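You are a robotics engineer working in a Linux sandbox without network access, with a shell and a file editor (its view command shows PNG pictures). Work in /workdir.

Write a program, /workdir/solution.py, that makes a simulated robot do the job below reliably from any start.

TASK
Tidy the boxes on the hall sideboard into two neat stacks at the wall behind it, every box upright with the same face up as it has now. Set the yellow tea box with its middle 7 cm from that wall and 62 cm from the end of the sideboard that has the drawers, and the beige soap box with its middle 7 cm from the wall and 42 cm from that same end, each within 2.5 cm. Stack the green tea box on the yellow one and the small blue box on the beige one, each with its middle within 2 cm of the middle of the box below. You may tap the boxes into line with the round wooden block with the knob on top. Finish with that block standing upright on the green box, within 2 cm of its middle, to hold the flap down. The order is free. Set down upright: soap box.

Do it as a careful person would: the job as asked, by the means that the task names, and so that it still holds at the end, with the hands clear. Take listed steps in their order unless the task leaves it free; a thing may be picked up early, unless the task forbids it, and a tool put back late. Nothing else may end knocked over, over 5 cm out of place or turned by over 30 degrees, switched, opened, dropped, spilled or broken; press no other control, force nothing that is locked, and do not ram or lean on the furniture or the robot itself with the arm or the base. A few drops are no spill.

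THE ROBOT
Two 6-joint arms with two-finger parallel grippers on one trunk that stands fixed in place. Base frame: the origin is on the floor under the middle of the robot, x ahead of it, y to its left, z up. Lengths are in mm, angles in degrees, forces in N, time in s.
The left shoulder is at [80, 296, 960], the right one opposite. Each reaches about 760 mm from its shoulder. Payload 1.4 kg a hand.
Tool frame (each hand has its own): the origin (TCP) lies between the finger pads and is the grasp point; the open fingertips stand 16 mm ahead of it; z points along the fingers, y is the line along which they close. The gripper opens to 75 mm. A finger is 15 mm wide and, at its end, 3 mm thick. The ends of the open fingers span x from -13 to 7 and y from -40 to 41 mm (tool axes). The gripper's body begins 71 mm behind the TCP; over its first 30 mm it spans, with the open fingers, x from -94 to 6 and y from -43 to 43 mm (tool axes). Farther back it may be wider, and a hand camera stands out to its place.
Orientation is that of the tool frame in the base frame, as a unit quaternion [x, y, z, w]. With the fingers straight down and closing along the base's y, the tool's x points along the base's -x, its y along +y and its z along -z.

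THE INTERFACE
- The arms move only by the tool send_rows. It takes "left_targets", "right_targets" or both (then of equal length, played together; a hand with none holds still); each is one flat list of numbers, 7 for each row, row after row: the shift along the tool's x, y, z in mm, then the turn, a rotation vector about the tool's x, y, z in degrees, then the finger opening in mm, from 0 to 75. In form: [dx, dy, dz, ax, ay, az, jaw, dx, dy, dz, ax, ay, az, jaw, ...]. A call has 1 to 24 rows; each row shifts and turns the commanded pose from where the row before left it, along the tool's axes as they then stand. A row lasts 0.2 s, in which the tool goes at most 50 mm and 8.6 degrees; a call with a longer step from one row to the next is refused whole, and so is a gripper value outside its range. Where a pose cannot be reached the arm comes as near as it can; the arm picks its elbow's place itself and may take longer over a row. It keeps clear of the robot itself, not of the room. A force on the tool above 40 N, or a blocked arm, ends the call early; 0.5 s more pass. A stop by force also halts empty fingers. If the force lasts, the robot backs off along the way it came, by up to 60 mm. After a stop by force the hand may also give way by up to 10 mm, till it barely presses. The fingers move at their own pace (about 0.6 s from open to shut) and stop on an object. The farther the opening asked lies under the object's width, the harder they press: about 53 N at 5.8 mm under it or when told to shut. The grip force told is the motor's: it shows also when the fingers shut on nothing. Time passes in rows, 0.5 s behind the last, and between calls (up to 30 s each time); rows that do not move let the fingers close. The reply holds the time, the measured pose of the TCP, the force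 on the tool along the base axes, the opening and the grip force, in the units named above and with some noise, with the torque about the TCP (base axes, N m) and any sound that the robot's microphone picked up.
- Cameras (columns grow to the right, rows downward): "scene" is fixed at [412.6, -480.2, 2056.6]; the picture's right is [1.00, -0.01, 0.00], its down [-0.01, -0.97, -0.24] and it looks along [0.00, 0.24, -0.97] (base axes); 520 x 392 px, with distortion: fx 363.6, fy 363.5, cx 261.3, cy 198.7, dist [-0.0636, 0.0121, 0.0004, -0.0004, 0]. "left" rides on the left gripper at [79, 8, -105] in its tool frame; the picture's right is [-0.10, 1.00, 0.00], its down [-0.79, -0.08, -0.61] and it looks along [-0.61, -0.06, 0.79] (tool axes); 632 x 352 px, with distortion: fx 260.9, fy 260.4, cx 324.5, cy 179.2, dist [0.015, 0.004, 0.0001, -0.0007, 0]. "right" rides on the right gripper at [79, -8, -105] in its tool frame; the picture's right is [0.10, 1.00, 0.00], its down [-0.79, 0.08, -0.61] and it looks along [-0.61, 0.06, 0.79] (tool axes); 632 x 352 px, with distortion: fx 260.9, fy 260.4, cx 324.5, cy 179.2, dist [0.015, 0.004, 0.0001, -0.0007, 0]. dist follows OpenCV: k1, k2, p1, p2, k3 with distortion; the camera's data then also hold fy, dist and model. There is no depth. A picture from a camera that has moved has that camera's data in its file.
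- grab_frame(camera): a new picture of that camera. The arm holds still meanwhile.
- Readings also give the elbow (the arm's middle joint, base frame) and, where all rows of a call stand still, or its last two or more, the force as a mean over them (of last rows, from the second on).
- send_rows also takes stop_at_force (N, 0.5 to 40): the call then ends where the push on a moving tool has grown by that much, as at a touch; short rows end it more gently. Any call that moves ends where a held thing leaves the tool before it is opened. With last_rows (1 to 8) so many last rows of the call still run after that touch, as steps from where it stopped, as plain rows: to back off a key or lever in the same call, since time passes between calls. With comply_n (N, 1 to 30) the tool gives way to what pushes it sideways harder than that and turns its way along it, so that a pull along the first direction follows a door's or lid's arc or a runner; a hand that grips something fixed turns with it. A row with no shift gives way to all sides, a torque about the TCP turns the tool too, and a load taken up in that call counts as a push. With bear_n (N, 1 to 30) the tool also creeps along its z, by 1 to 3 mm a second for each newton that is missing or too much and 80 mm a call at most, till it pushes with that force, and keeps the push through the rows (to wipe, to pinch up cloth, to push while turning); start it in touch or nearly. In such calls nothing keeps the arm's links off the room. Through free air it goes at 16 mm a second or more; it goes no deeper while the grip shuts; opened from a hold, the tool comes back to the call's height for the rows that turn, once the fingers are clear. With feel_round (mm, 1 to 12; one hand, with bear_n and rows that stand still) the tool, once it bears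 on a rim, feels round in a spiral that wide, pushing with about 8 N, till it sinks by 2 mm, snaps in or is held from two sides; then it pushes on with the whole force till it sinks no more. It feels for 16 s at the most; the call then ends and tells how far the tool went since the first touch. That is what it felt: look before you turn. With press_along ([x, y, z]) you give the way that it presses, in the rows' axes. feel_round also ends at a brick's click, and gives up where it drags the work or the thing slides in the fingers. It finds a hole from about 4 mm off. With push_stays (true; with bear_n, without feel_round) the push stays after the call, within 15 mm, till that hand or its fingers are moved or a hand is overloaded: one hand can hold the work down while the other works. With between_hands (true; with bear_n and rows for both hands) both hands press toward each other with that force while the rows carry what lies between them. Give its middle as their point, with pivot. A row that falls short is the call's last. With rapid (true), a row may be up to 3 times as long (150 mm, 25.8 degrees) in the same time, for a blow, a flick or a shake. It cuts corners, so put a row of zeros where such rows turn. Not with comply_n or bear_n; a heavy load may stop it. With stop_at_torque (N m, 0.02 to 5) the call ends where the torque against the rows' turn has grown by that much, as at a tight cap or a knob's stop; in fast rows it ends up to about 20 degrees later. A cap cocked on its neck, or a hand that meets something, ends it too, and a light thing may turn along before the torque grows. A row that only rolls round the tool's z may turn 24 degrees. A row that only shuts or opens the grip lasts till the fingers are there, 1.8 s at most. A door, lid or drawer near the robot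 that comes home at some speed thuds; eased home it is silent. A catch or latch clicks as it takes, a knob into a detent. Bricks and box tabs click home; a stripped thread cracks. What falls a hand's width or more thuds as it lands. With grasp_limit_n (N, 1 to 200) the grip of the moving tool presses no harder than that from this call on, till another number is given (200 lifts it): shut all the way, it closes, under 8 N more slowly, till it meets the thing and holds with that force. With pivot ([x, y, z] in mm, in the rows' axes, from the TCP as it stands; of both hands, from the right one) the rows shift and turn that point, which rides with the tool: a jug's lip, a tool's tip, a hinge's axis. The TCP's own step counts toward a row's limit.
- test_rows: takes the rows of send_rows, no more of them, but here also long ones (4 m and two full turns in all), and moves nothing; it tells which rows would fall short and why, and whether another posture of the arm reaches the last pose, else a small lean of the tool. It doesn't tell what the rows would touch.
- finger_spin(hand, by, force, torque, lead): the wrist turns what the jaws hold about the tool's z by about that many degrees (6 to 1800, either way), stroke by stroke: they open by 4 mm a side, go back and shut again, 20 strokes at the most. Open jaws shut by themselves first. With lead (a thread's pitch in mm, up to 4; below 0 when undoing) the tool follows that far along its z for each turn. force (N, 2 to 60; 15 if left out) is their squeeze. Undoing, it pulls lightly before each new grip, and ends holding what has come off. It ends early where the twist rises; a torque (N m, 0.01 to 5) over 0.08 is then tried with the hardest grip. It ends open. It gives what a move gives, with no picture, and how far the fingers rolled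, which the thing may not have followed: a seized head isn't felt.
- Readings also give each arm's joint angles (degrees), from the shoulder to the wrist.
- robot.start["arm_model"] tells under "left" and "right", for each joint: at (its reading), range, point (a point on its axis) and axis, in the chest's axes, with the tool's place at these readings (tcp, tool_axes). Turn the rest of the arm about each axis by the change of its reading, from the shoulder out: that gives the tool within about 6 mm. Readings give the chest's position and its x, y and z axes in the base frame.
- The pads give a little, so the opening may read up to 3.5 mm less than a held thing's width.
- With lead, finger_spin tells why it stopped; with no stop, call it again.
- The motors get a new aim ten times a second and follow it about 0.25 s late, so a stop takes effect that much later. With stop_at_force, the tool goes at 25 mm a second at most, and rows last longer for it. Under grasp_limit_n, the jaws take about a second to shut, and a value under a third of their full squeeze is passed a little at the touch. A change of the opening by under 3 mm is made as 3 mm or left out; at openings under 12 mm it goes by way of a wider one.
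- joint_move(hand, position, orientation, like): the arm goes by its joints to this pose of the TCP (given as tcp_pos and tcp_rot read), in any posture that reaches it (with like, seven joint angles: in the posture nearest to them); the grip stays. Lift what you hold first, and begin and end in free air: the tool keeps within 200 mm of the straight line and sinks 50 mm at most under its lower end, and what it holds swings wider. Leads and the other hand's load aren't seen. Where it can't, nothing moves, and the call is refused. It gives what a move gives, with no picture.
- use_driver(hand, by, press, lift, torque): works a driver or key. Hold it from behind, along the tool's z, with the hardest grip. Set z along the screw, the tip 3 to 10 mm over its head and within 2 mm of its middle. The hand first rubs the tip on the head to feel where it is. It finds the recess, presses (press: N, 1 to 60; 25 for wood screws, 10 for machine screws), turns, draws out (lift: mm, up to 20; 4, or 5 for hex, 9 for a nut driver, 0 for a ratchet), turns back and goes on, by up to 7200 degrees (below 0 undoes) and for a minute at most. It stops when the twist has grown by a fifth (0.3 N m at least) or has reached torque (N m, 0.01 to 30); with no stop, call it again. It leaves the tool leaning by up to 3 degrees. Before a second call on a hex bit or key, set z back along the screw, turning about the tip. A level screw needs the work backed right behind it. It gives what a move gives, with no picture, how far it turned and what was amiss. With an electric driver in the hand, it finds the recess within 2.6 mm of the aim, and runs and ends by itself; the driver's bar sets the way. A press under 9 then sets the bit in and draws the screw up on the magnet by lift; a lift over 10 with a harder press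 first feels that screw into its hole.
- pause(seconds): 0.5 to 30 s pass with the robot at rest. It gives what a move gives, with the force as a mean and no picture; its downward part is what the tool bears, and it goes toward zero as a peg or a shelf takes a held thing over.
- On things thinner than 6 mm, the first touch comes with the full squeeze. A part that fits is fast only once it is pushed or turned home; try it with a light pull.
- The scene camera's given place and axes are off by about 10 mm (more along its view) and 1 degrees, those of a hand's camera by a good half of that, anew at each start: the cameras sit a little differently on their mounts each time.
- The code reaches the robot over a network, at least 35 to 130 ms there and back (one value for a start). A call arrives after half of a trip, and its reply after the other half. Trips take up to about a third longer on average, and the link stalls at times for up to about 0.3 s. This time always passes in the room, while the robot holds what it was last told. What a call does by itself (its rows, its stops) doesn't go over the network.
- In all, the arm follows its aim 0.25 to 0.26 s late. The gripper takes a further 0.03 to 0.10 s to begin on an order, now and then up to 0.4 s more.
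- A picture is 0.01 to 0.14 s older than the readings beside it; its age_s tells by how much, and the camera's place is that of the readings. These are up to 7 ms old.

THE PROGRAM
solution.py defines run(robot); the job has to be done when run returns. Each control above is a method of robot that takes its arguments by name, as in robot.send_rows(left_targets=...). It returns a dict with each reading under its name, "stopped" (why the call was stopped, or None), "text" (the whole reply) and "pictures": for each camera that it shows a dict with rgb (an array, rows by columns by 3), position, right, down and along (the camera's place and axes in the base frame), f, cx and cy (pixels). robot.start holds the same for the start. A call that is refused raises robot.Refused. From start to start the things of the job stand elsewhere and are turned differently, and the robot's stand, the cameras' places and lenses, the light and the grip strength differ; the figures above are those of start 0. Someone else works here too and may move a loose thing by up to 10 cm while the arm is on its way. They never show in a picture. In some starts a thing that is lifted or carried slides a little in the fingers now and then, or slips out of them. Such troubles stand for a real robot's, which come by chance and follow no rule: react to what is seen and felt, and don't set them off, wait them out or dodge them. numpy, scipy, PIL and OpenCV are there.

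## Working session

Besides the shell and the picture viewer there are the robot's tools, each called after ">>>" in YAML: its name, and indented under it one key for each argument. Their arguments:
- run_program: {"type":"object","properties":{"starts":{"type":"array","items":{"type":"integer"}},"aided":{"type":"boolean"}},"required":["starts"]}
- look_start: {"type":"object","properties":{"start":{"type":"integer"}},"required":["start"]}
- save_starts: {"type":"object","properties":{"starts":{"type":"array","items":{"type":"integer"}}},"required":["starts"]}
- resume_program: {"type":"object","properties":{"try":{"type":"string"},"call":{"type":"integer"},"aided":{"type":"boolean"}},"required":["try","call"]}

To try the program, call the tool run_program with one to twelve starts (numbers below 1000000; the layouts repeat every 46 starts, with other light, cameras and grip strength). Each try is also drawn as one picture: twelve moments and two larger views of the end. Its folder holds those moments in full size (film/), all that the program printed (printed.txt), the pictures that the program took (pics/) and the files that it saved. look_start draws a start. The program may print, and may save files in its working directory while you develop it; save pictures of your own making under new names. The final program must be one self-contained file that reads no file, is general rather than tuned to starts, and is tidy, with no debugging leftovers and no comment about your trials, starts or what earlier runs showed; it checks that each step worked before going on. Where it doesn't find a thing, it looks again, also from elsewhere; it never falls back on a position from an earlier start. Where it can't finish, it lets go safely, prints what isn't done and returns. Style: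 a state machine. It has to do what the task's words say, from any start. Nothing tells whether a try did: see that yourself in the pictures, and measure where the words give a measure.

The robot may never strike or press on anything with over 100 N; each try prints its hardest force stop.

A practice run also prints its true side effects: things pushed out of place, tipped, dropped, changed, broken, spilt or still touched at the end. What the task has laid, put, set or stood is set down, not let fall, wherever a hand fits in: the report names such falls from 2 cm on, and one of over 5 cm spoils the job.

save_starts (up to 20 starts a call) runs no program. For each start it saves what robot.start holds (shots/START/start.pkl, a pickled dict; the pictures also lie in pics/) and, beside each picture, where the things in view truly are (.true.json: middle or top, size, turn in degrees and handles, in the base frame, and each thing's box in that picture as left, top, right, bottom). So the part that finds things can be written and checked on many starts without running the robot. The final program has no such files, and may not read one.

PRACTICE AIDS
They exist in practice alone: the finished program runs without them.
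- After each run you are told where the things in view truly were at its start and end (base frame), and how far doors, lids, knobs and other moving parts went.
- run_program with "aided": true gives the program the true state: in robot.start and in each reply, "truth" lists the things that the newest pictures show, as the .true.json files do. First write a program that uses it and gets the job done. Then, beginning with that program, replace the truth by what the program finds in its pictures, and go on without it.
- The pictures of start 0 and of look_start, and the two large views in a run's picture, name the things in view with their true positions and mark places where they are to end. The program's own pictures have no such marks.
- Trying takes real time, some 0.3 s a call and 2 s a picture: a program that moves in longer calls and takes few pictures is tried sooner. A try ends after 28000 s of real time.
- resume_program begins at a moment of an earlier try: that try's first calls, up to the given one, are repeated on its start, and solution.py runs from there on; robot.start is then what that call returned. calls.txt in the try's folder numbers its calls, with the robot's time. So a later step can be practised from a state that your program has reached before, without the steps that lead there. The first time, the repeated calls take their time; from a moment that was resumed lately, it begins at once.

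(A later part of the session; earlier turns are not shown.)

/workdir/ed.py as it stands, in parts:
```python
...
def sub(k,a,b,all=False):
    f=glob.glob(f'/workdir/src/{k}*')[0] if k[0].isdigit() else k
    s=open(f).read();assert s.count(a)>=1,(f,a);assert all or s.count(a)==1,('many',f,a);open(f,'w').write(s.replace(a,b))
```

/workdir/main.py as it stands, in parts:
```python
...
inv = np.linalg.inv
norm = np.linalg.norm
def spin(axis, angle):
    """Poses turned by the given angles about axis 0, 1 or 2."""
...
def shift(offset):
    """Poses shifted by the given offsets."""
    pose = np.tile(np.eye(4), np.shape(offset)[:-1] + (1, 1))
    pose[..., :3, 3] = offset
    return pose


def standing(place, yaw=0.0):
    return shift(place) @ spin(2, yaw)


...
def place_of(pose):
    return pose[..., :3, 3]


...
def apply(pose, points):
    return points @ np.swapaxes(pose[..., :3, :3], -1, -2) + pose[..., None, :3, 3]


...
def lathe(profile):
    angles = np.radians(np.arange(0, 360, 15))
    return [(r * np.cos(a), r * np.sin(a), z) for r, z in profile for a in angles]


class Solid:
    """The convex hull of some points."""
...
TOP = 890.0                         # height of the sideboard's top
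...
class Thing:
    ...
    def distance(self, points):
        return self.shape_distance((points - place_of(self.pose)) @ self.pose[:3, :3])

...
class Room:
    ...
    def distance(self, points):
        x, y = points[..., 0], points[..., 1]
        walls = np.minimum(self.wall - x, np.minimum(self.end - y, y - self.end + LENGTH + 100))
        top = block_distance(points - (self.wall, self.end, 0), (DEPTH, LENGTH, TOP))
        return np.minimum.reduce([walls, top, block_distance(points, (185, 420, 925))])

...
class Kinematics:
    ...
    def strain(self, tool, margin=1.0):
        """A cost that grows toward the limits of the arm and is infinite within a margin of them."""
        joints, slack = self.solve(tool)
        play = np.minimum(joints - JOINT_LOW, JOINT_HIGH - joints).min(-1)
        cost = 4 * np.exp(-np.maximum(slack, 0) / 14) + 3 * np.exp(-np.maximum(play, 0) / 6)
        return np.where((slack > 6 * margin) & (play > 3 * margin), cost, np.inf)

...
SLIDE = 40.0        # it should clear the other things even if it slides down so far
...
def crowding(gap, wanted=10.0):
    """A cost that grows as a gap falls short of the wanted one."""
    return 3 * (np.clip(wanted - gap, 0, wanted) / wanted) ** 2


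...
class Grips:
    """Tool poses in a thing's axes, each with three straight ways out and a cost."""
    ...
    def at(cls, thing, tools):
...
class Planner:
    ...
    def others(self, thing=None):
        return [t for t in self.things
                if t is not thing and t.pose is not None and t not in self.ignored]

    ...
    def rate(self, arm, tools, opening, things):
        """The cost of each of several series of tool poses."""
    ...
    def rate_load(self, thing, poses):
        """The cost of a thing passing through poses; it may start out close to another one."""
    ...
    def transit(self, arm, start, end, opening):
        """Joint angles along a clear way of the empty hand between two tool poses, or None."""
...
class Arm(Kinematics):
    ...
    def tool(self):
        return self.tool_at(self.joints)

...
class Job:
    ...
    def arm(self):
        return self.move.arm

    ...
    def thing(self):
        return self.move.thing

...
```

```bash
cd /workdir && cat src/50_vision.py src/60_scene.py
```

```text
# ------------------------------------------------- fitting outlines to a picture

class View:
    """A picture, its lens and its edges."""
    DIRECTIONS = 12

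    def __init__(self, picture):
        self.lens = picture
        u, _, v = np.linalg.svd(np.array([picture[k] for k in ("right", "down", "along")]).T)
        self.pose = shift(picture["position"])
        self.pose[:3, :3] = u @ v
        rgb = cv2.GaussianBlur(np.asarray(picture["rgb"], np.float32), (0, 0), 0.7)
        self.rows, self.columns = rgb.shape[:2]
        r, g, b = np.moveaxis(np.log(rgb + 8), 2, 0)
        self.colour = np.dstack([r - g, b - g, (r + g + b) / 3])
        r, g, b = np.moveaxis(rgb / 255, 2, 0)
        self.light = (r + g + b) / 3
        level = cv2.GaussianBlur(self.light, (0, 0), 4)[..., None] + 0.15
        tones = np.dstack([2 * (r - g), 1.5 * (b - g), self.light])
        self.dx = cv2.Sobel(tones, -1, 1, 0, scale=1 / 8) / level
        self.dy = cv2.Sobel(tones, -1, 0, 1, scale=1 / 8) / level
        self.edge_distance = self.distances_to_edges()

    def distances_to_edges(self):
        """For each direction, how far each pixel is from an edge that runs so."""
        a = (self.dx ** 2 - self.dy ** 2).sum(2)
        b = 2 * (self.dx * self.dy).sum(2)
        angle, size = np.arctan2(b, a) / 2, 2000 * np.hypot(a, b) ** 0.5
        edges = cv2.Canny((size * np.cos(angle)).astype(np.int16),
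                          (size * np.sin(angle)).astype(np.int16), 40, 80, L2gradient=True) > 0
        runs = [edges & (abs(np.cos(angle - k * np.pi / self.DIRECTIONS)) > 0.966)
                for k in range(self.DIRECTIONS)]
        return np.stack([cv2.distanceTransform((~run).astype(np.uint8), cv2.DIST_L2, 3)
                         for run in runs])

    def project(self, points, camera):
        lens = self.lens
        k1, k2, p1, p2, k3 = lens.get("dist", np.zeros(5))
        local = (points - place_of(camera)) @ camera[:3, :3]
        x, y = (np.clip(local[..., i] / np.maximum(local[..., 2], 1), -2, 2) for i in (0, 1))
        r = x * x + y * y
        gain = 1 + r * (k1 + r * (k2 + r * k3))
        x, y = (x * gain + 2 * p1 * x * y + p2 * (r + 2 * x * x),
                y * gain + 2 * p2 * x * y + p1 * (r + 2 * y * y))
        return np.stack([lens["f"] * x + lens["cx"],
                         lens.get("fy", lens["f"]) * y + lens["cy"]], -1)

    def inside(self, pixels, border=2):
        return ((pixels > border) & (pixels < (self.columns - 1 - border,
                                               self.rows - 1 - border))).all(-1)

    @staticmethod
    def sample(image, pixels):
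        """The image at a table of pixels."""
        return cv2.remap(image, pixels.astype(np.float32), None, cv2.INTER_LINEAR,
                         borderMode=cv2.BORDER_REPLICATE)

    def nearest_edges(self, pixels, normals, reach):
        """How far along each normal a like edge lies, and how clear it is (0 to 1)."""
        steps = np.arange(-reach - 1, reach + 2)
        probes = pixels[:, None] + normals[:, None] * steps[:, None]
        dx, dy = self.sample(self.dx, probes), self.sample(self.dy, probes)
        nx, ny = normals.T[..., None, None]
        power = np.maximum(norm(dx * nx + dy * ny, axis=2) - norm(dy * nx - dx * ny, axis=2), 0)
        before, at, after = power[:, :-2], power[:, 1:-1], power[:, 2:]
        merit = (np.minimum(at, 0.08) * ((at >= before) & (at > after))
                 * np.exp(-0.5 * (steps[1:-1] / reach) ** 2))
        best = np.arange(len(pixels)), merit.argmax(1)
        a, b, c = before[best], at[best], after[best]
        fine = np.clip(0.5 * (a - c) / np.minimum(a - 2 * b + c, -1e-9), -0.5, 0.5)
        return steps[best[1] + 1] + fine, np.clip((b - 0.012) / 0.03, 0, 1) * (merit[best] > 0)


@dataclass
class Body:
    """Solids at a pose. Each column of spread is a twist by which the pose may be off."""
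    solids: list
    pose: np.ndarray
    spread: np.ndarray = field(default_factory=lambda: np.zeros((6, 0)))

    def hides(self, eye, points, grow):
        back = inv(self.pose)
        eye, points = apply(back, eye[None])[0], apply(back, points)
        return np.any([solid.hides(eye, points, grow) for solid in self.solids], 0)


def spread_of(*sigmas):
    """Independent doubts about x, y, z and the turns about them."""
    return np.diag(np.array(sigmas, float))[:, np.nonzero(sigmas)[0]]


@dataclass
class Fit:
    """The outcome of a fit; the lists begin with the camera, the counts with the first body."""
    score: float
    poses: list
    steps: list
    covariances: list
    found: np.ndarray
    sought: np.ndarray

    def share(self, index):
        """The part of a body's visible outline that lies on edges of the picture."""
        return self.found[index] / (self.sought[index] + 3)


class Outlines:
    """Moves a camera and some bodies, within their doubts, till the outlines fit a view."""
    TRUST = 0.15    # neighbouring edge points err alike, so each counts for less than one

    def __init__(self, view, camera, bodies, screens=(), spacing=5):
        self.view, self.movers, self.screens = view, [camera, *bodies], list(screens)
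        self.spacing = spacing
        cuts = np.cumsum([0] + [mover.spread.shape[1] for mover in self.movers])
        self.slots = [slice(a, b) for a, b in zip(cuts, cuts[1:])]
        self.size = cuts[-1]

    def poses(self, state):
        return [nudge(m.pose, m.spread @ state[slot]) for m, slot in zip(self.movers, self.slots)]

    def edge_points(self, camera, bodies, spacing):
        """Points on the visible edges, their directions and the bodies that own them."""
        eye, parts = place_of(camera), []
        for index, body in enumerate(bodies):
            local_eye = apply(inv(body.pose), eye[None])[0]
            ends = apply(body.pose, np.vstack([s.visible_edges(local_eye) for s in body.solids]))
            runs = ends[:, 1] - ends[:, 0]
            counts = (norm(runs, axis=1) * self.view.lens["f"] / spacing
                      / np.maximum(norm(ends.mean(1) - eye, axis=1), 100))
            marks = np.r_[0, np.cumsum(counts)]
            ticks = np.arange(0.5, marks[-1])
            edge = np.searchsorted(marks, ticks) - 1
            points = ends[edge, 0] + runs[edge] * ((ticks - marks[edge]) / counts[edge])[:, None]
            parts.append(np.c_[points, runs[edge], np.full(len(edge), index)])
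        rows = np.vstack(parts)
        rows = rows[self.view.inside(self.view.project(rows[:, :3], camera))
                    & ((rows[:, :3] - eye) @ camera[:3, 2] > 30)]
        for body, grow in [(b, -0.5) for b in bodies] + [(s, 2.0) for s in self.screens]:
            rows = rows[~body.hides(eye, rows[:, :3], grow)]
        return rows[:, :3], rows[:, 3:6], rows[:, 6].astype(int)

    def linearise(self, state, spacing):
        """Owners, pixels and normals of the edge points, and how the state moves the pixels."""
        camera, *poses = self.poses(state)
        bodies = [Body(mover.solids, pose) for mover, pose in zip(self.movers[1:], poses)]
        points, runs, owners = self.edge_points(camera, bodies, spacing)
        pixels = self.view.project(points, camera)
        slope = 10 * np.stack([self.view.project(points + axis / 10, camera) - pixels
                               for axis in np.eye(3)], -1)
        normals = np.einsum("nij,nj->ni", slope, runs)[:, ::-1] * (-1, 1)
        normals /= norm(normals, axis=1)[:, None] + 1e-9
        blocks = []
        for index, (mover, pose) in enumerate(zip(self.movers, [camera, *poses])):
            turn = np.radians(np.cross((points - place_of(pose))[:, None], slope))
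            sign = (owners == index - 1)[:, None, None] if index else -1
            blocks.append(sign * np.concatenate([slope, turn], -1) @ mover.spread)
        return owners, pixels, normals, np.concatenate(blocks, -1)

    def search(self):
        """Promising states, found by ever closer random trials."""
        view, random = self.view, np.random.default_rng(0)
        owners, pixels, normals, motion = self.linearise(np.zeros(self.size), 2 * self.spacing)
        if len(pixels) < 4:
            return []
        angles = np.arctan2(normals[:, 1], normals[:, 0])
        lanes = np.round(angles * view.DIRECTIONS / np.pi).astype(int) % view.DIRECTIONS
        weights = 1 / np.sqrt(np.bincount(owners)[owners] + 10.0)
        motion = motion.reshape(-1, self.size)
        gains, modes = np.linalg.eigh(motion.T @ motion / len(pixels))
        gains = np.sqrt(np.maximum(gains, 1e-9))
        trials = np.vstack([np.zeros(self.size), 1.2 * random.normal(size=(3000, self.size))])
        for blur in np.geomspace(np.clip(norm(gains) / 3, 2.5, 12), 2, 5):
            moved = np.round(pixels + (trials @ motion.T).reshape(len(trials), -1, 2)).astype(int)
            gaps = view.edge_distance[lanes, np.clip(moved[..., 1], 0, view.rows - 1),
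                                      np.clip(moved[..., 0], 0, view.columns - 1)]
            merit = (np.where(view.inside(moved, 0), np.exp(-gaps / blur), 0.25) @ weights
                     / weights.sum() - 0.002 * (trials ** 2).sum(1))
            rest, seeds = trials[np.argsort(-merit)[:600]], []
            while len(rest) and len(seeds) < 40:
                seeds.append(rest[0])
                rest = rest[norm((rest - rest[0]) @ modes * gains, axis=1) > blur]
            jitter = random.normal(size=(50 * len(seeds), self.size))
            trials = np.vstack([seeds, np.repeat(seeds, 50, 0)
                                + jitter * np.minimum(0.7 * blur / gains, 0.6) @ modes.T])
        return seeds

    def refine(self, state):
        """Pull the outlines from a state onto the nearest edges."""
        for reach in (8, 5, 3, 2, 2):
            owners, pixels, normals, motion = self.linearise(state, self.spacing)
            if len(pixels) < 6:
                return None
            motion = np.einsum("ni,nij->nj", normals, motion)
            offsets, clarity = self.view.nearest_edges(pixels, normals, reach)
            step = np.zeros(self.size)
            for _ in range(6):
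                misfit = (offsets - motion @ step) / (0.4 * reach)
                weights = clarity / (1 + misfit ** 2) ** 2 / (reach / 2) ** 2
                gain = motion.T @ (weights[:, None] * motion)
                step = np.linalg.solve(gain + np.eye(self.size),
                                       motion.T @ (weights * offsets) - state)
            state = state + step
        hits = clarity * (abs(offsets - motion @ step) < 1.2)
        covariance = inv(self.TRUST * gain + np.eye(self.size))
        count = len(self.movers) - 1
        return Fit(hits.sum() / (len(hits) + 10) - 0.002 * state @ state, self.poses(state),
                   [state[slot] for slot in self.slots],
                   [covariance[slot, slot] for slot in self.slots],
                   np.bincount(owners, hits, count), np.bincount(owners, None, count))

    def fit(self, tries=5):
        """The best fit, or None if hardly anything is in view."""
        fits = [self.refine(state) for state in self.search()[:tries]]
        return max(filter(None, fits), key=lambda fit: fit.score, default=None)


# ---------------------------------------------------------- finding the things

BOARD = [Solid(corners((-DEPTH, -LENGTH, -0.1), (-2, 0, 0)))]
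CARCASS = [Solid(corners((5 - DEPTH, 5 - LENGTH, -TOP), (-5, -5, -3)))]


def board_of(room):
    """The outline of the sideboard's top."""
    return Body(BOARD, shift((room.wall, room.end, TOP)))


def carcass_of(room, frame=np.eye(4)):
    """The sideboard as a screen, which hides things from a camera below its top."""
    return Body(CARCASS, inv(frame) @ board_of(room).pose)


class Overview:
    """A picture of the sideboard from a known camera pose; screens hide parts of it."""
    CELL = 3.0
    PROOF = 0.58        # the least proof that a thing is there
    STILL_THERE = 0.33  # the least where it was seen before
    UNSEEN = 0.7        # what it counts for that a hidden thing was there before
    COLOUR_DOUBT = np.array([0.16, 0.3, 0.25])

    def __init__(self, view, camera, screens, room=None):
        self.view, self.camera, self.screens, self.room = view, camera, screens, room

    def plan_view(self, low, high, level):
        """A grid of points at one level, their colours, and which of them are in the picture."""
        x, y = np.meshgrid(*(np.arange(a, b, self.CELL) for a, b in zip(low, high)), indexing="ij")
        points = np.dstack([x, y, np.full(x.shape, level)])
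        pixels = self.view.project(points, self.camera)
        return points, self.view.sample(self.view.colour, pixels), self.view.inside(pixels)

    def find_sideboard(self):
        """Fix the room and the camera's pose by the rectangle that is redder than all round it."""
        points, colour, seen = self.plan_view((100, -1200), (1100, 1200), TOP)
        redness = cv2.GaussianBlur(colour[..., 0] - colour[..., 1], (0, 0), 3)
        cells = int(DEPTH / self.CELL), int(LENGTH / self.CELL)
        merit = 0
        for axis in (0, 1):
            size = (cells[1], 1) if axis == 0 else (1, cells[0])
            rise = cv2.boxFilter(np.gradient(redness, axis=axis) * seen, -1, size, normalize=False)
            merit += np.roll(rise, cells[axis] // 2, axis) - np.roll(rise, -cells[axis] // 2, axis)
        middle = points[np.unravel_index(merit.argmax(), merit.shape)]
        board = board_of(Room(middle[0] + DEPTH / 2, middle[1] + LENGTH / 2))
        board.spread = spread_of(15, 15, 0, 0, 0, 0)
        camera = Body([], self.camera, spread_of(8, 8, 25, 1.2, 1.2, 1.2))
        fit = Outlines(self.view, camera, [board], self.screens, spacing=3).fit()
        if fit and fit.score > 0.3:
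            self.camera, self.room = fit.poses[0], Room(*place_of(fit.poses[1])[:2])

    def board_view(self, level):
        room = self.room
        return self.plan_view((room.wall - DEPTH - 30, room.end - LENGTH),
                              (room.wall + 15, room.end), level)

    @cached_property
    def wood(self):
        _, colour, seen = self.board_view(TOP)
        return np.median(colour[seen], 0)

    def likeness(self, thing, colour):
        """How well colours match the thing's top, from 0 to 1."""
        off = (colour - self.wood - thing.colour) / self.COLOUR_DOUBT
        return (1 / (1 + ((off ** 2).sum(-1) / 4) ** 2)).astype(np.float32)

    def roundness(self, level, radius):
        """How clearly edges at a level form a circle round each cell, up to 1."""
        colour = self.board_view(level)[1]
        dx, dy = np.gradient(colour, axis=(0, 1))
        edges = ((dx + 1j * dy) ** 2).sum(2)
        edges /= abs(edges) + 0.003
        cells = np.arange(-12, 13) * self.CELL
        offsets = cells[:, None] + 1j * cells
        ring = np.exp(-((abs(offsets) - radius) / self.CELL) ** 2)
        ring = ring / ring.sum() * np.exp(2j * np.angle(offsets))
        return cv2.filter2D(edges.real, -1, ring.real) + cv2.filter2D(edges.imag, -1, ring.imag)

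    def candidates(self, thing, below, others):
        """Free poses on the sideboard or on a thing at which a like patch lies, the best first."""
        level = below.height() if below else TOP
        points, colour, seen = self.board_view(level + thing.face_height)
        likeness = self.likeness(thing, colour) * seen
        feet = points - thing.face_height * Z
        free = below.distance(feet) < 3 if below else np.ones(seen.shape, bool)
        for other in others:
            free &= other.distance(feet + 20 * Z) > 5
        cells = np.arange(-26, 27) * self.CELL
        grid = np.dstack([*np.meshgrid(cells, cells, indexing="ij"),
                          np.full((len(cells),) * 2, thing.face_height - 15)])
        circles = sum(self.roundness(level + height, radius) for height, radius in thing.rings)
        yaws, maps = np.arange(0, 180, 10 if thing.cornered else 180), []
        for yaw in yaws:
            gap = thing.shape_distance(grid @ spin(2, yaw)[:3, :3])
            inner, ring = gap < 0, (gap > 3) & (gap < 12)
            off_wall = feet[..., 0] + grid[inner, 0].max() < self.room.wall + 6
            patch = cv2.filter2D(likeness, -1, inner / inner.sum() - 0.7 * ring / ring.sum())
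            maps.append((patch + circles) * (free & off_wall))
        merit, turn = np.max(maps, 0), np.argmax(maps, 0)
        poses = []
        while len(poses) < 4 and merit.max() > 0.15:
            best = np.unravel_index(merit.argmax(), merit.shape)
            poses.append(standing(feet[best], yaws[turn[best]]))
            merit[norm(points - points[best], axis=2) < 30] = 0
        return poses

    def check(self, thing, pose, others):
        """Fit the thing near a pose: the fitted pose, the proof and the share that is hidden."""
        screens = self.screens + [Body(t.solids, t.pose) for t in others]
        body = Body(thing.solids, pose, spread_of(4, 4, 0, 0, 0, 5))
        points = apply(pose, thing.face())
        hidden = np.any([s.hides(place_of(self.camera), points, 3) for s in screens], 0)
        hidden |= ~self.view.inside(self.view.project(points, self.camera))
        outlines = Outlines(self.view, Body([], self.camera), [body], screens, spacing=1.5)
        fit = outlines.fit(tries=2) if hidden.mean() < 0.7 else None
        if fit is None:
            return pose, 0.0, 1.0
        pixels = self.view.project(apply(fit.poses[1], thing.face()[~hidden]), self.camera)
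        likeness = self.likeness(thing, self.view.sample(self.view.colour, pixels[None]))
        return fit.poses[1], np.sqrt(likeness.mean() * fit.share(0)), hidden.mean()

    def find(self, thing, others):
        """The thing's pose, where it was or elsewhere, or None."""
        best, most, level = None, 0.0, TOP
        if thing.pose is not None:
            pose, proof, hidden = self.check(thing, thing.pose, others)
            if any(thing.bears(t) for t in others):
                return pose if proof > self.UNSEEN else thing.pose
            if hidden == 1 or proof > self.STILL_THERE:
                best, most = pose, max(proof, self.PROOF, hidden * self.UNSEEN) + 0.04
            level = thing.pose[2, 3]
        for below in [None] + [t for t in others if t is thing.support]:
            for pose in self.candidates(thing, below, others) if most < 0.85 else ():
                pose, proof, hidden = self.check(thing, pose, others)
                merit = proof - 0.2 * hidden - 0.12 * (abs(pose[2, 3] - level) > 20)
                if proof > self.PROOF and merit > most:
                    best, most = pose, merit
        return best
```

```bash
cd /workdir && cat src/70_arm.py; cat build.py dev/wrap.py seg.sh
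```

```text
# --------------------------------------------------------- moving and looking

FINGERTIPS = np.array([(4.0, -39.7, 14.0), (4.0, 39.7, 14.0)])     # wide open, in tool axes
PALM = Solid(corners((-94, -52, -90), (5, 52, -65)))


class Interrupted(Exception):
    """A motion was stopped before its end."""


def read_pose(reply, name):
    pose = shift(reply[f"{name}_tcp_pos"])
    pose[:3, :3] = Rotation.from_quat(reply[f"{name}_tcp_rot"]).as_matrix()
    return pose


def stride(start, end):
    """The length of a step between two poses, with a degree counted as 6 mm."""
    twist = twist_between(start, end)
    return max(norm(twist[:3]), 6 * norm(twist[3:]))


class Arm(Kinematics):
    """One arm of the robot with its gripper and its camera."""
    DRIFT = np.r_[np.full(6, 0.1), np.full(3, 0.7), np.full(3, 0.3), np.zeros(6)]
    FRICTION = np.array([0.22, 0.5, 0.6, 0.45, 0.4, 0.3])     # how far a moving joint trails
    SOFTNESS = np.array([7, 7, 7, 45, 45, 45]) / 1000         # how far it gives, per kg mm

    def __init__(self, robot, name):
        camera = View(robot.start["pictures"][name]).pose
        super().__init__(name, inv(read_pose(robot.start, name)) @ camera)
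        self.robot = robot
        self.read(robot.start)
        self.command = self.joints
        self.opening = 75.0
        self.carry(0.0)

    def read(self, reply):
        self.joints = self.inverse(read_pose(reply, self.name))[0]
        self.width = reply[f"{self.name}_grip_width"]

    def tool(self):
        return self.tool_at(self.joints)

    def carry(self, mass, middle=(0, 0, 0)):
        """From now on allow for a load with its middle at a point in tool axes."""
        self.mass, self.middle, self.bias = mass, np.array([middle], float), np.zeros(6)

    def sag(self, joints):
        """How far each joint gives under the load."""
        trials = joints[..., None, :] + np.vstack([np.zeros(6), np.degrees(1e-4) * np.eye(6)])
        heights = apply(self.chain(trials)[2], self.middle)[..., 0, 2]
        return self.mass * self.SOFTNESS * (heights[..., :1] - heights[..., 1:]) / 1e-4

    def send(self, aims, **options):
        """Play the rows that lead the command through some joint angles."""
        path = [self.command]
        for aim in np.clip(aims, JOINT_LOW + 0.3, JOINT_HIGH - 0.3):
            rows = int(stride(*self.chain(np.array([path[-1], aim]))[2]) / 44) + 1
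            path += list(np.linspace(path[-1], aim, rows + 1)[1:])
        for first in range(0, len(path) - 1, 24):
            part = np.array(path[first:first + 25])
            poses = self.chain(part)[2]
            rows = [[*twist_between(np.eye(4), step), self.opening]
                    for step in inv(poses[:-1]) @ poses[1:]]
            reply = self.robot.send_rows(**{f"{self.name}_targets": np.ravel(rows).tolist()},
                                         **options)
            self.read(reply)
            self.command = self.joints if reply["stopped"] else part[-1]
            if reply["stopped"]:
                raise Interrupted(reply["stopped"])

    def follow(self, legs, pace):
        """Go along legs of joint angles at `pace` mm a row, easing in and out of each.

        The command leads each joint by its friction, and lets go of that lead at the end.
        """
        aims = [self.joints]
        for leg in legs:
            poses = self.chain(leg)[2]
            marks = np.cumsum([0] + [stride(a, b) + 1e-6 for a, b in zip(poses, poses[1:])])
            if marks[-1] > 0.5:
                speeds = np.ones(int(marks[-1] / pace) + 2)
                speeds[[0, -1]] = 0.5
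                ticks = np.cumsum(speeds) / speeds.sum() * marks[-1]
                aims += list(np.array([np.interp(ticks, marks, joint) for joint in leg.T]).T)
        aims = np.array(aims + aims[-1:] * 2)
        leads = np.zeros_like(aims)
        for i in range(1, len(aims) - 1):
            leads[i] = np.clip(leads[i - 1] + 3 * (aims[i] - aims[i - 1]),
                               -self.FRICTION, self.FRICTION)
        self.send((aims + leads - self.sag(aims) + self.bias)[1:])

    def move(self, tools, pace=20):
        """Go in straight lines through tool poses."""
        self.follow([self.joints_for(line(a, b)) for a, b in zip([self.tool(), *tools], tools)],
                    pace)

    def settle(self, tool, tolerance):
        """Close in on a pose to within a tolerance along the tool's axes, unless held back."""
        for attempt in range(3):
            off = twist_between(np.eye(4), inv(tool) @ self.tool())
            if (abs(off[:3]) < tolerance).all() and norm(off[3:]) < 2:
                return
            if attempt and norm(off[:3]) > 18:
                return
            if attempt:
                self.bias = np.clip(self.bias + 0.7 * (self.joints_for(tool) - self.joints), -2, 2)
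            self.move([tool], pace=10)

    def set_opening(self, opening, **options):
        self.opening = float(opening)
        self.send([self.command] * 2, **options)

    def rest(self):
        """From close by, take the home pose exactly, so that the command is known again."""
        home = self.chain(self.home)[2]
        self.read(self.robot.joint_move(
            hand=self.name, position=place_of(home).tolist(),
            orientation=Rotation.from_matrix(home[:3, :3]).as_quat().tolist()))
        self.command = self.home
        self.carry(0.0)

    def finger_screen(self, tool):
        fingers = [Solid([(x, side * (self.width / 2 + y), z) for z, back, thick in FINGER
                          for x in (back, 7) for y in (0, thick)]) for side in (-1, 1)]
        return Body(fingers + [PALM], tool)

    def screen(self):
        """The hand and the arm, which hide things from the other cameras."""
        centres, radii = self.balls(self.tool(), self.width)
        points = centres[:, None] + 0.75 * radii[:, None, None] * corners((-1,) * 3, (1,) * 3)
        upper = np.array([points[-1], points[-1] - centres[-1] + self.shoulder])
        parts = np.split(points, [36, len(points) - 5]) + [upper]
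        return Body([Solid(part.reshape(-1, 3)) for part in parts], np.eye(4))

    def picture(self):
        view = View(self.robot.grab_frame(camera=self.name)["pictures"][self.name])
        self.joints = self.inverse(view.pose @ inv(self.mount))[0]
        return view

    def slope(self, function):
        """How a function of the errors changes with each of them."""
        base = function(self.errors)
        return np.array([(function(self.errors + 0.01 * unit) - base) / 0.01
                         for unit in np.eye(len(self.errors))]).T

    def find_fingers(self, view):
        """Learn how the camera sits from the open fingertips, seen against the bright wall."""
        def expected(errors):
            return view.project(FINGERTIPS, nudge(self.mount, errors[12:])).ravel()
        dark = view.light < 0.5 * np.median(view.light[view.rows // 2:])
        _, labels = cv2.connectedComponents(
            cv2.morphologyEx(dark.astype(np.uint8), cv2.MORPH_OPEN, np.ones((3, 3))))
        pixels = np.argwhere(np.isin(labels, labels[-25]) & (labels > 0))[:, ::-1]
        seen = []
        for tip in expected(self.errors).reshape(2, 2):
            near = pixels[abs(pixels - tip).max(1) < 45]
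            if len(near) == 0:
                return False
            seen += list(near[near[:, 1] < near[:, 1].min() + 5].mean(0))
        slope = self.slope(expected)
        off = seen - expected(self.errors)
        weight = inv(slope @ self.covariance @ slope.T + 1.5 * np.eye(4))
        if off @ weight @ off > 25:
            return False
        gain = self.covariance @ slope.T @ weight
        self.errors = self.errors + gain @ off
        self.covariance = self.covariance - gain @ slope @ self.covariance
        return True

    def locate(self, view, room, things, held=None, sought=None):
        """Correct the arm's errors and the things' poses by a view.

        Gives, for each thing in view, the share of its outline that was found.
        """
        self.covariance = self.covariance + np.diag(self.DRIFT ** 2)
        root = np.linalg.cholesky(self.covariance)
        pose = self.camera_at(self.joints)
        slope = self.slope(lambda errors: twist_between(pose, self.camera_at(self.joints, errors)))
        bodies = [Body(t.solids, t.pose, spread_of(1.5, 1.5, 0, 0, 0, 1.5) * (1 + (t is sought)))
                  for t in things]
        screens = [self.finger_screen(self.tool()), carcass_of(room)]
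        if held:
            screens.append(Body(held.solids, held.pose))
        fit = Outlines(view, Body([], pose, slope @ root), bodies + [board_of(room)], screens).fit()
        if fit is None or fit.score < 0.35 or fit.found.sum() < 30:
            return {}
        self.errors = self.errors + root @ fit.steps[0]
        self.covariance = root @ fit.covariances[0] @ root.T
        shares = {t: fit.share(i) for i, t in enumerate(things) if fit.sought[i] > 15}
        for thing, pose in zip(things, fit.poses[1:]):
            if shares.get(thing, 0) > 0.45:
                thing.pose = pose
        return shares

    def correct(self, offset):
        """Take in that the hand was seen so far from where it was thought to be."""
        change = np.r_[np.zeros(6), offset, np.zeros(9)]
        self.errors = self.errors + change
        self.covariance = self.covariance + np.outer(change, change)

    def locate_held(self, view, room, thing, grip):
        """The tool's pose in the axes of the thing that it holds, or None if that isn't seen.

        The thing may have slid down between the pads, or swung about them.
        """
        camera = Body([], nudge(self.mount, self.errors[12:]))
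        screens = [self.finger_screen(np.eye(4)), carcass_of(room, self.tool())]
        down = -self.tool()[2, :3]
        trials = [(slide, 0, 1.2) for slide in np.arange(0, thing.size[2] - grip[2, 3] + 8, 8)]
        trials += [(slide, swing, 6) for slide in (0, 14) for swing in (-28, -14, 14, 28)]
        best, most = None, 0.45
        for slide, swing, doubt in trials:
            pose = spin(1, swing) @ shift(slide * down) @ inv(grip)
            turns = np.c_[Y * doubt, X * 0.7, Z * 0.7, pose[:3, 2]]
            spread = np.c_[np.c_[4 * down, 2.5 * np.cross(Y, down), 0.7 * Y],
                           np.cross(np.radians(turns.T), place_of(pose)).T]
            body = Body(thing.solids, pose, np.r_[spread, np.c_[np.zeros((3, 3)), turns]])
            fit = Outlines(view, camera, [body], screens, 3).fit(tries=2)
            merit = fit.score - 0.02 * (slide > 0) - 0.15 * (swing != 0) if fit else 0
            if merit > most:
                best, most = inv(fit.poses[1]), merit
        return best
import sys,glob
src=''.join(open(f).read() for f in sorted(glob.glob('/workdir/src/*.py'))).rstrip()+'\n'
open('/workdir/main.py','w').write(src)
if len(sys.argv)>1:
    open('/workdir/solution.py','w').write(src+(open('/workdir/dev/'+sys.argv[1]+'.py').read() if sys.argv[1]!='final' else ''))


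# ======================= development wrapper =======================
import pickle as _pk, sys as _sys, time as _time, traceback as _tb
_NAMES={'laun':0,'dye ':1,'camo':2,'mint':3,'grat':4}
_SHORT=['soap','blue','yell','gree','bloc']
class _Rec:
    def __init__(s,robot):
        s.notes=[];s.corner=None;s.fits=None;s._r=robot;s.start=robot.start;s.Refused=robot.Refused;s.log=[('start',{},dict(robot.start))];s.truth={};s.clock=0;s.see(robot.start);s.last={}
    def see(s,r):
        for t in r.get('truth',None) or []:
            if t['name'][:4] in _NAMES: s.truth[_NAMES[t['name'][:4]]]=t
            if 'drawer' in t['name'] and s.corner is None: s.corner=np.array([t['centre'][0]+285,t['centre'][1]+260,0])
        s.clock=r.get('clock',s.clock)
    def __getattr__(s,n):
        f=getattr(s._r,n)
        def g(**k):
            try: r=f(**k)
            except s.Refused as e:
                s.log.append((n,k,dict(refused=str(e))));s.notes.append(f'REFUSED@{len(s.log)-1} {str(e)[:150]}');raise
            s.log.append((n,k,dict(r)));s.see(r)
            odd=[l for l in r.get('text','').split('\n') if l[:4] not in('left','righ','ches','cloc','trut','take') and l]
            if r.get('stopped') or odd: s.notes.append(f"@{len(s.log)-1}:{r.get('stopped') or ''} {' '.join(odd)[:110] if not r.get('stopped') else ''}")
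            if 'clock' in r: s.last=r
            return r
        return g
def _instrument(robot,out):
    np.set_printoptions(precision=1,suppress=True,linewidth=200)
    J=Job(robot);brief=robot.notes
    def P(*a): print(f'[{len(robot.log)-1:3d} {robot.clock:5.1f}]',*a,file=out)
    def err(t):
        k=J.things.index(t);T=robot.truth.get(k)
        if T is None or t.pose is None or robot.corner is None: return ''
        off=np.array([J.room.wall,J.room.end,0])-robot.corner
        return f"e{t.middle()-off-np.array(T['centre'])} y{wrap(yaw_of(t.pose)-T['yaw'],180)*t.cornered:.0f} tilt {tilt_of(t.pose):.0f}/{T['tilt']}"
    nm=lambda t:_SHORT[J.things.index(t)]
    def wrapm(cls,name,after):
        f=getattr(cls,name);f=getattr(f,'_f',f)
        def g(self,*a,**k):
            r=f(self,*a,**k);after(self,r,a,k);return r
        g._f=f;setattr(cls,name,g)
    last={}
    wrapm(Outlines,'fit',lambda s,r,a,k:last.update(fit=r,o=s))
    def sc(): return f"sc{last['fit'].score:.2f} n{last['fit'].sought.sum()}" if last['fit'] else 'nofit'
    def keep(tag): 
        if getattr(robot,'fits',None) is not None: robot.fits.append((len(robot.log)-1,tag,last['o'],last['fit']))
    wrapm(Arm,'locate',lambda s,r,a,k:(keep('loc'),P('   loc',s.name[0],sc(),' '.join(f'{nm(t)}{v:.2f}' for t,v in r.items()),err(k['sought']) if k.get('sought') else (err(k['held']) if k.get('held') else s.errors))))
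    wrapm(Arm,'locate_held',lambda s,r,a,k:(keep('held'),P('   held',sc(),None if r is None else twist_between(a[3],r)),(r is None or stride(a[3],r)>36 or norm(place_of(r)-place_of(a[3]))>7) and brief.append(f'SLID@{len(robot.log)-1}'+('?' if r is None else str(twist_between(a[3],r)[[0,2,4]])))))
    wrapm(Arm,'correct',lambda s,r,a,k:P('   correct',a[0]))
    wrapm(Arm,'find_fingers',lambda s,r,a,k:P('   fingers',r,s.errors[12:]))
    wrapm(Overview,'check',lambda s,r,a,k:(last.get('o') and keep('chk'),P('   chk',nm(a[0]),round(r[1],2),round(r[2],2),place_of(r[0])) if r[1]<.7 and a[1] is a[0].pose else 0))
    def sent(s,r,a,k):
        e=twist_between(s.chain(s.command+s.sag(s.command)-s.bias)[2],s.chain(s.joints)[2]);L=robot.last
        P('   go',s.name[0],len(a[0]),place_of(s.tool()),'err',e[:3],'F',L.get(s.name+'_contact_force'),'w',s.width,L.get(s.name+'_grip_force'),*[l for l in L['text'].split('\n') if any(w in l for w in('reach','sound','clear','thud','heard'))])
    wrapm(Arm,'send',sent)
    wrapm(Job,'disturbed',lambda s,r,a,k:r and (brief.append(f'MOVED@{len(robot.log)-1}'),P('   MOVED',' | '.join(f'{nm(t)} {err(t)}' for t in s.known()))))
    for st in State:
        n=st.name.lower()
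        if n=='done': continue
        def after(s,r,a,k,n=n):
            x=''
            if n=='choose' and r is State.APPROACH:
                m=s.move;g=m.grip();x=f"{nm(m.thing)}:{m.arm.name[0]} p{np.degrees(np.arcsin(-g[2,2])):.0f} b{abs(g[0,3]):.0f} h{g[2,3]:.0f} s{yaw_of(g):.0f} {place_of(m.pick.pose)}>{place_of(m.put.pose)} z{m.way[2][2,3]-TOP:.0f} c{m.cost:.0f}";brief.append(nm(m.thing)+('*' if norm(place_of(m.put.pose)-s.room.goal(m.thing))>20 else ''))
            if n=='survey': x=' | '.join(f'{nm(t)} '+(err(t) or str(place_of(t.pose)) if t.pose is not None else 'NONE') for t in s.things)
            if n=='carry' and r is not State.RECOVER: x=f'{s.move.delivers} {err(s.thing)} {place_of(s.move.put.pose)} grip{place_of(s.grip)} p{np.degrees(np.arcsin(-s.grip[2,2])):.0f}'
            if (n,r.name) not in _USUAL: brief.append(f'({n}>{r.name}@{len(robot.log)-1})')
            P(n.upper(),'->',r.name,x)
        wrapm(Job,n,after)
    return J,brief
_USUAL={('unfold','SURVEY'),('survey','CALIBRATE'),('calibrate','SURVEY'),('survey','CHOOSE'),('choose','APPROACH'),('approach','ALIGN'),('align','GRASP'),('grasp','LIFT'),('lift','CARRY'),('carry','SET_DOWN'),('carry','CARRY'),('set_down','RELEASE'),('release','WITHDRAW'),('withdraw','SURVEY'),('choose','VERIFY'),('verify','DONE')}
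def run(robot):
    R=_Rec(robot);out=open('out.txt','w',buffering=1);J,brief=_instrument(R,out)
    try: J.run()
    except Exception:
        _tb.print_exc(file=out);brief.append(_tb.format_exc()[-300:])
    out.close();print(' '.join(brief),f't={R.clock}')
    for n,k,r in R.log:
        if r.get('pictures'): r['pictures']={c:{**p,'rgb':cv2.imencode('.png',np.asarray(p['rgb']))[1]} for c,p in r['pictures'].items()}
    _pk.dump(R.log,open('log.pkl','wb'))
grep -v chk runs/$1/out.txt | awk -F'[][ ]+' "\$2>=$2 && \$2<=$3" | cut -c1-${4:-170}
```

```bash
cd /workdir && cat ed.py mc.py | head -120; python - <<'E'
from ed import sub
sub('40','''    def rate_load(self, thing, poses):
        """The cost of a thing passing through poses; it may start out close to another one."""
        skin, cost = apply(poses, thing.skin()), 0.0
''','''    def rate_load(self, thing, legs):
        """The cost of a thing passing along legs of poses; it may start out close to another one.

        Before the last leg its place in the fingers is checked, so it counts as firm there.
        """
        skin, cost = apply(np.concatenate(legs), thing.skin()), 0.0
        slid = skin[:-len(legs[-1])] - SLIDE * Z
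''')
sub('40','''            cost += 0.3 * crowding(gaps - 6).sum()
            if other is not thing.support:
                cost += 0.5 * (other.distance(skin - SLIDE * Z).min(1) < 0).sum()
''','''            cost += 0.3 * crowding(gaps - 6).sum() + 0.5 * (other.distance(slid).min(1) < 5).sum()
''')
sub('40','''        gate = above - end[:, 0] * (thing.size[0] + 25) * (end[2, 3] > TOP + 10)
''','''        stacked = thing.support is not None and end[2, 3] > TOP + 10
        gate = above - end[:, 0] * (thing.half[0] + thing.support.half[0] + 25 if stacked else 0)
''')
sub('40','''            points = np.vstack([np.linspace(a, b, int(norm((b - a) * (1, 1, 1, 2)) / 14) + 2)
                                for a, b in zip(ways[i], ways[i, 1:])])
            poses = standing(points[:, :3], points[:, 3])
            cost = prices[i] + self.rate_load(thing, poses)
            if cost < best[1]:
                cost += self.rate(arm, poses[None] @ grip, thing.waist, self.others(thing))[0]
''','''            legs = [np.linspace(a, b, int(norm((b - a) * (1, 1, 1, 2)) / 14) + 2)
                    for a, b in zip(ways[i], ways[i, 1:])]
            legs = [standing(leg[:, :3], leg[:, 3]) for leg in legs]
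            cost = prices[i] + self.rate_load(thing, legs)
            if cost < best[1]:
                tools = np.concatenate(legs)[None] @ grip
                cost += self.rate(arm, tools, thing.waist, self.others(thing))[0]
''')
sub('40','''        legs = norm(np.diff(ways[..., :3], axis=1), axis=2)
''','''        lengths = norm(np.diff(ways[..., :3], axis=1), axis=2)
''')
sub('40','''        prices = (legs * (1''','''        prices = (lengths * (1''')
E
python build.py; cat off.py
```

```text
import glob
def sub(k,a,b,all=False):
    f=glob.glob(f'/workdir/src/{k}*')[0] if k[0].isdigit() else k
    s=open(f).read();assert s.count(a)>=1,(f,a);assert all or s.count(a)==1,('many',f,a);open(f,'w').write(s.replace(a,b))
"""planner Monte Carlo: arm errors, and a shove or a drop at a random move"""
from off import *
def clear(t,things,room,gap):
    sk=apply(t.pose,t.skin())
    return min(min(o.distance(sk).min(),t.distance(apply(o.pose,o.skin())).min()) for o in things if o is not t)>gap and t.pose[0,3]>room.wall-400 and sk[:,0].max()<room.wall-1
def run(seed):
    rng=np.random.default_rng(seed);s=seed%40
    room,things=layout(s);arms=[Kinematics(h,shift([79,8*k,-105])) for h,k in(('left',1),('right',-1))]
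    for a in arms:
        a.errors[:6]=rng.normal(size=6)*[.7,.7,.7,3.5,1.5,1]
        q=a.inverse(pointing((450,-250*a.side,1000),0,60))[0];a.errors[6:9]=place_of(a.chain(q)[2])-place_of(a.tool_at(q))
    when=rng.integers(8);kind='drop' if rng.random()<.4 else 'shove';out=[];t0=time.time();state=None
    for k in range(16):
        if all(room.in_place(t) for t in things): break
        m=Planner(room,things,arms).next_move() or Planner(room,things,arms,margin=.5).next_move()
        if m is None: out.append('STUCK');break
        if k==when:
            loose=[t for t in things if not room.in_place(t)]
            for _ in range(200):
                t=m.thing if kind=='drop' or rng.random()<.5 else loose[rng.integers(len(loose))];old=t.pose
                if kind=='drop':
                    W=np.concatenate([line(a,b) for a,b in zip(m.way,m.way[1:])]);p=W[rng.integers(len(W))]
                    t.pose=standing((*(place_of(p)[:2]+rng.normal(size=2)*15),TOP),yaw_of(p)+rng.normal()*12)
                else:
                    a=rng.uniform(0,6.3);t.pose=standing(place_of(old)+rng.uniform(50,100)*np.array([np.cos(a),np.sin(a),0]),yaw_of(old)+rng.normal()*10)
                if clear(t,things,room,0 if kind=='drop' else 5): break
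                t.pose=old
            out.append(f'{kind.upper()} {t.name[:9]}');state=[t.pose.copy() for t in things];continue
        out.append(describe(m,Planner(room,things,arms,margin=.5)))
        m.thing.pose=shift(np.r_[rng.normal(size=2)*2.5,0])@m.put.pose@spin(2,rng.normal())
        for t in things: t.accepted=room.in_place(t)
        if Planner(room,things,arms).transit(m.arm,m.put.outside(),m.arm.tool_at(m.arm.home),m.thing.opening) is None: out.append('NOHOME')
    ok=all(room.in_place(t) for t in things)
    if not ok: pickle.dump((s,[a.errors for a in arms],[t.pose for t in things],state),open(f'/tmp/stuck{seed}.pkl','wb'))
    return f"{seed} L{s} {'OK ' if ok else 'BAD'} n={len(out)} {time.time()-t0:.0f}s  "+' | '.join(out)
if __name__=='__main__':
    for seed in range(int(sys.argv[1]),int(sys.argv[2])): print(run(seed),flush=True)
import json,pickle,sys,time
from main import *
np.set_printoptions(precision=1,suppress=True,linewidth=190)
NAMES={'laun':0,'dye ':1,'camo':2,'mint':3,'grat':4}
def truth_poses(tr):
    return {NAMES[t['name'][:4]]:standing([*t['centre'][:2],t['foot_top_z'][0]],t['yaw']) for t in tr if t['name'][:4] in NAMES}
def truth_room(tr):
    dr=[t for t in tr if 'drawer' in t['name']][0]['centre'];return Room(dr[0]+285,dr[1]+260)
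def layout(s):
    tr=json.load(open(f'/workdir/shots/{s}/pics/000_scene.true.json'))['things']
    things=things_of_the_job()
    for k,p in truth_poses(tr).items(): things[k].pose=p
    return truth_room(tr),things
def describe(m,P):
    g=inv(m.pick.pose)@m.pick.tool;p=np.degrees(np.arcsin(-g[2,2]))
    return f"{m.thing.name.split()[-3 if m.thing.name[0] in 'yg' else -2 if m.thing.name[0] in 'sb' else -1][:4]}:{m.arm.name[0]} p{p:.0f} b{-g[0,3]:.0f} h{g[2,3]:.0f} s{yaw_of(g):.0f} >{m.put.pose[0,3]:.0f},{m.put.pose[1,3]:.0f},{wrap(yaw_of(m.put.pose)):.0f} z{P.route(m.arm,m.thing,g,shift(HOVER*Z)@m.pick.pose,m.put.pose)[0][2][2,3]-TOP:.0f} c{m.cost:.0f}"
def sim(s,rng=None,shove=False):
    room,things=layout(s);arms=[Kinematics(h,shift([79,8*k,-105])) for h,k in(('left',1),('right',-1))]
    if rng is not None:
        for a in arms:
            a.errors[:6]=rng.normal(size=6)*[.7,.7,.7,3.5,1.5,1]
            q=a.inverse(pointing((450,-250*a.side,1000),0,60))[0];a.errors[6:9]=place_of(a.chain(q)[2])-place_of(a.tool_at(q))
    if shove:
        while True:
            t=things[rng.integers(5)];a=rng.uniform(0,6.3);old=t.pose;t.pose=standing(place_of(old)+rng.uniform(40,100)*np.array([np.cos(a),np.sin(a),0]),yaw_of(old)+rng.uniform(-20,20));sk=apply(t.pose,t.skin())
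            if min(o.distance(sk).min() for o in things if o is not t)>10 and sk[:,0].min()>room.wall-415: break
            t.pose=old
    P=Planner(room,things,arms);out=[];t0=time.time()
    for k in range(13):
        if all(room.in_place(t) for t in things): break
        m=P.next_move()
        if m is None: out.append('STUCK');break
        out.append(describe(m,P));m.thing.pose=m.put.pose
        if P.transit(m.arm,m.put.outside(),m.arm.tool_at(m.arm.home),m.thing.opening) is None: out.append('NOHOME')
    return f"{s:2d} {'OK ' if all(room.in_place(t) for t in things) else 'BAD'} n={len(out)} {time.time()-t0:.0f}s  "+' | '.join(out)
if __name__=='__main__':
    for s in sys.argv[1:]: print(sim(int(s)),flush=True)
```

```bash
cd /workdir && python - <<'E'
from ed import sub
sub('40','stacked = thing.support is not None and end[2, 3] > TOP + 10','stacked = end[2, 3] > TOP + 10')
E
python build.py; export OMP_NUM_THREADS=1; (python off.py $(seq 0 19) > /tmp/offA.txt &  python off.py $(seq 20 39) > /tmp/offB.txt; wait); cat /tmp/offA.txt /tmp/offB.txt | awk '{print $1,$2,$3,$4}' | tr '\n' ';'; echo; cat /tmp/offA.txt /tmp/offB.txt | tr '|' '\n' | grep -o ' z[0-9]*' | sort | uniq -c; head -3 /tmp/offA.txt
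```

```text
0 OK n=8 25s;1 OK n=8 21s;2 OK n=8 26s;3 OK n=8 25s;4 OK n=8 19s;5 OK n=8 28s;6 OK n=9 23s;7 OK n=8 31s;8 OK n=10 42s;9 OK n=8 24s;10 OK n=8 33s;11 OK n=9 19s;12 OK n=9 22s;13 OK n=8 19s;14 OK n=9 21s;15 OK n=8 23s;16 OK n=10 37s;17 OK n=9 24s;18 OK n=8 16s;19 OK n=9 39s;20 OK n=8 21s;21 OK n=10 37s;22 OK n=8 21s;23 OK n=9 44s;24 OK n=8 19s;25 OK n=8 26s;26 OK n=8 29s;27 OK n=8 25s;28 OK n=7 22s;29 OK n=9 25s;30 OK n=8 17s;31 OK n=8 21s;32 OK n=8 23s;33 OK n=7 17s;34 OK n=9 31s;35 OK n=6 13s;36 OK n=7 13s;37 OK n=9 26s;38 OK n=8 22s;39 OK n=9 34s;
    320  z18
     12  z93
 0 OK  n=8 25s  soap:r p36 b10 h38 s-12 >571,-10,0 z18 c16 | soap:r p33 b20 h38 s-0 >676,-10,0 z18 c9 | blue:r p24 b18 h64 s-0 >672,-10,0 z18 c6 | bloc:l p36 b-0 h25 s-0 >404,110,0 z18 c8 | gree:r p54 b-0 h34 s-0 >485,-100,0 z18 c4 | yell:r p42 b14 h34 s-0 >676,-210,0 z18 c1 | gree:r p36 b28 h34 s-0 >676,-210,0 z18 c1 | bloc:r p24 b-0 h20 s-0 >676,-210,0 z18 c3
 1 OK  n=8 21s  soap:l p42 b10 h30 s24 >596,270,0 z18 c12 | soap:l p42 b-0 h30 s-0 >676,240,0 z18 c3 | blue:l p66 b18 h52 s-0 >458,360,0 z18 c7 | blue:l p33 b10 h52 s-0 >676,240,0 z18 c1 | gree:l p54 b-0 h34 s-0 >460,150,0 z18 c8 | yell:l p36 b28 h34 s-0 >676,40,0 z18 c3 | gree:l p27 b28 h34 s-0 >676,40,0 z18 c5 | bloc:l p18 b0 h20 s0 >672,40,-15 z18 c6
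 2 OK  n=8 26s  blue:r p30 b18 h64 s-0 >383,-20,0 z18 c13 | soap:l p36 b20 h38 s-0 >676,40,0 z18 c7 | blue:l p21 b18 h52 s-0 >676,40,0 z18 c3 | bloc:l p36 b-0 h25 s-0 >404,130,0 z18 c8 | gree:r p60 b-0 h60 s-0 >460,-50,0 z18 c10 | yell:r p42 b14 h34 s-0 >676,-160,0 z18 c2 | gree:r p33 b28 h34 s-0 >676,-160,0 z18 c2 | bloc:r p21 b-0 h20 s-0 >676,-160,15 z18 c3
```

```bash
cd /workdir && python - <<'E'
from ed import sub
sub('20','''        self.solids += [Solid(lathe(profile), creased=False) for profile in (
            [(27, 50), (11, 60)], [(12, 55), (12, 88)], [(11, 81), (17, 90), (16.5, 96), (11, 101)])]
''','''        self.solids += [Solid(lathe(profile), creased=False) for profile in (
            [(27, 50), (11, 60)], [(12, 55), (12, 88)],
            [(11, 81), (17, 90), (16.5, 96), (11, 101)])]
''')
sub('30','"""A cost that grows toward the limits of the arm and is infinite within a margin of them."""','"""A cost that grows toward the arm\'s limits and is infinite within a margin of them."""')
sub('40','"""Poses a short step apart that lead straight down to one, if possible from over the things."""','"""Poses a short step apart that lead straight down to one, from as high as is useful."""')
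sub('40','''        while len(tools) > 1 and not (np.isfinite(arm.strain(tools[:-1], 0.5)).all()
                                      and self.transit(arm, arm.tool(), tools[0], opening) is not None):
            tools = tools[1:]
''','''        while len(tools) > 1 and (np.isinf(arm.strain(tools[:-1], 0.5)).any()
                                  or self.transit(arm, arm.tool(), tools[0], opening) is None):
            tools = tools[1:]
''')
sub('40','''        grips = Grips.at(thing, shift(place_of(grip)) @ spin(1, leans) @ shift(-place_of(grip)) @ grip)
''','''        pivot = shift(place_of(grip))
        grips = Grips.at(thing, pivot @ spin(1, leans) @ inv(pivot) @ grip)
''')
sub('40','''        options = [(np.r_[spots, [shift((TOP - start[2, 3]) * Z) @ start]], np.r_[spot_cost, 8], False)]
''','''        beneath = shift((TOP - start[2, 3]) * Z) @ start
        options = [(np.r_[spots, [beneath]], np.r_[spot_cost, 8], False)]
''')
E
python build.py wrap; awk 'length>100{print FILENAME": "FNR}' main.py; cp solution.py sol_019.py; python off.py 35
```

```text
35 OK  n=6 14s  soap:l p30 b20 h45 s-0 >672,-10,0 z18 c13 | blue:r p24 b18 h64 s-0 >668,-10,0 z18 c5 | gree:r p66 b40 h43 s-0 >485,-100,0 z18 c6 | yell:r p42 b14 h34 s-0 >676,-210,0 z18 c1 | gree:r p42 b28 h34 s-0 >676,-210,0 z18 c3 | bloc:r p24 b-0 h20 s0 >676,-210,0 z18 c3
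```

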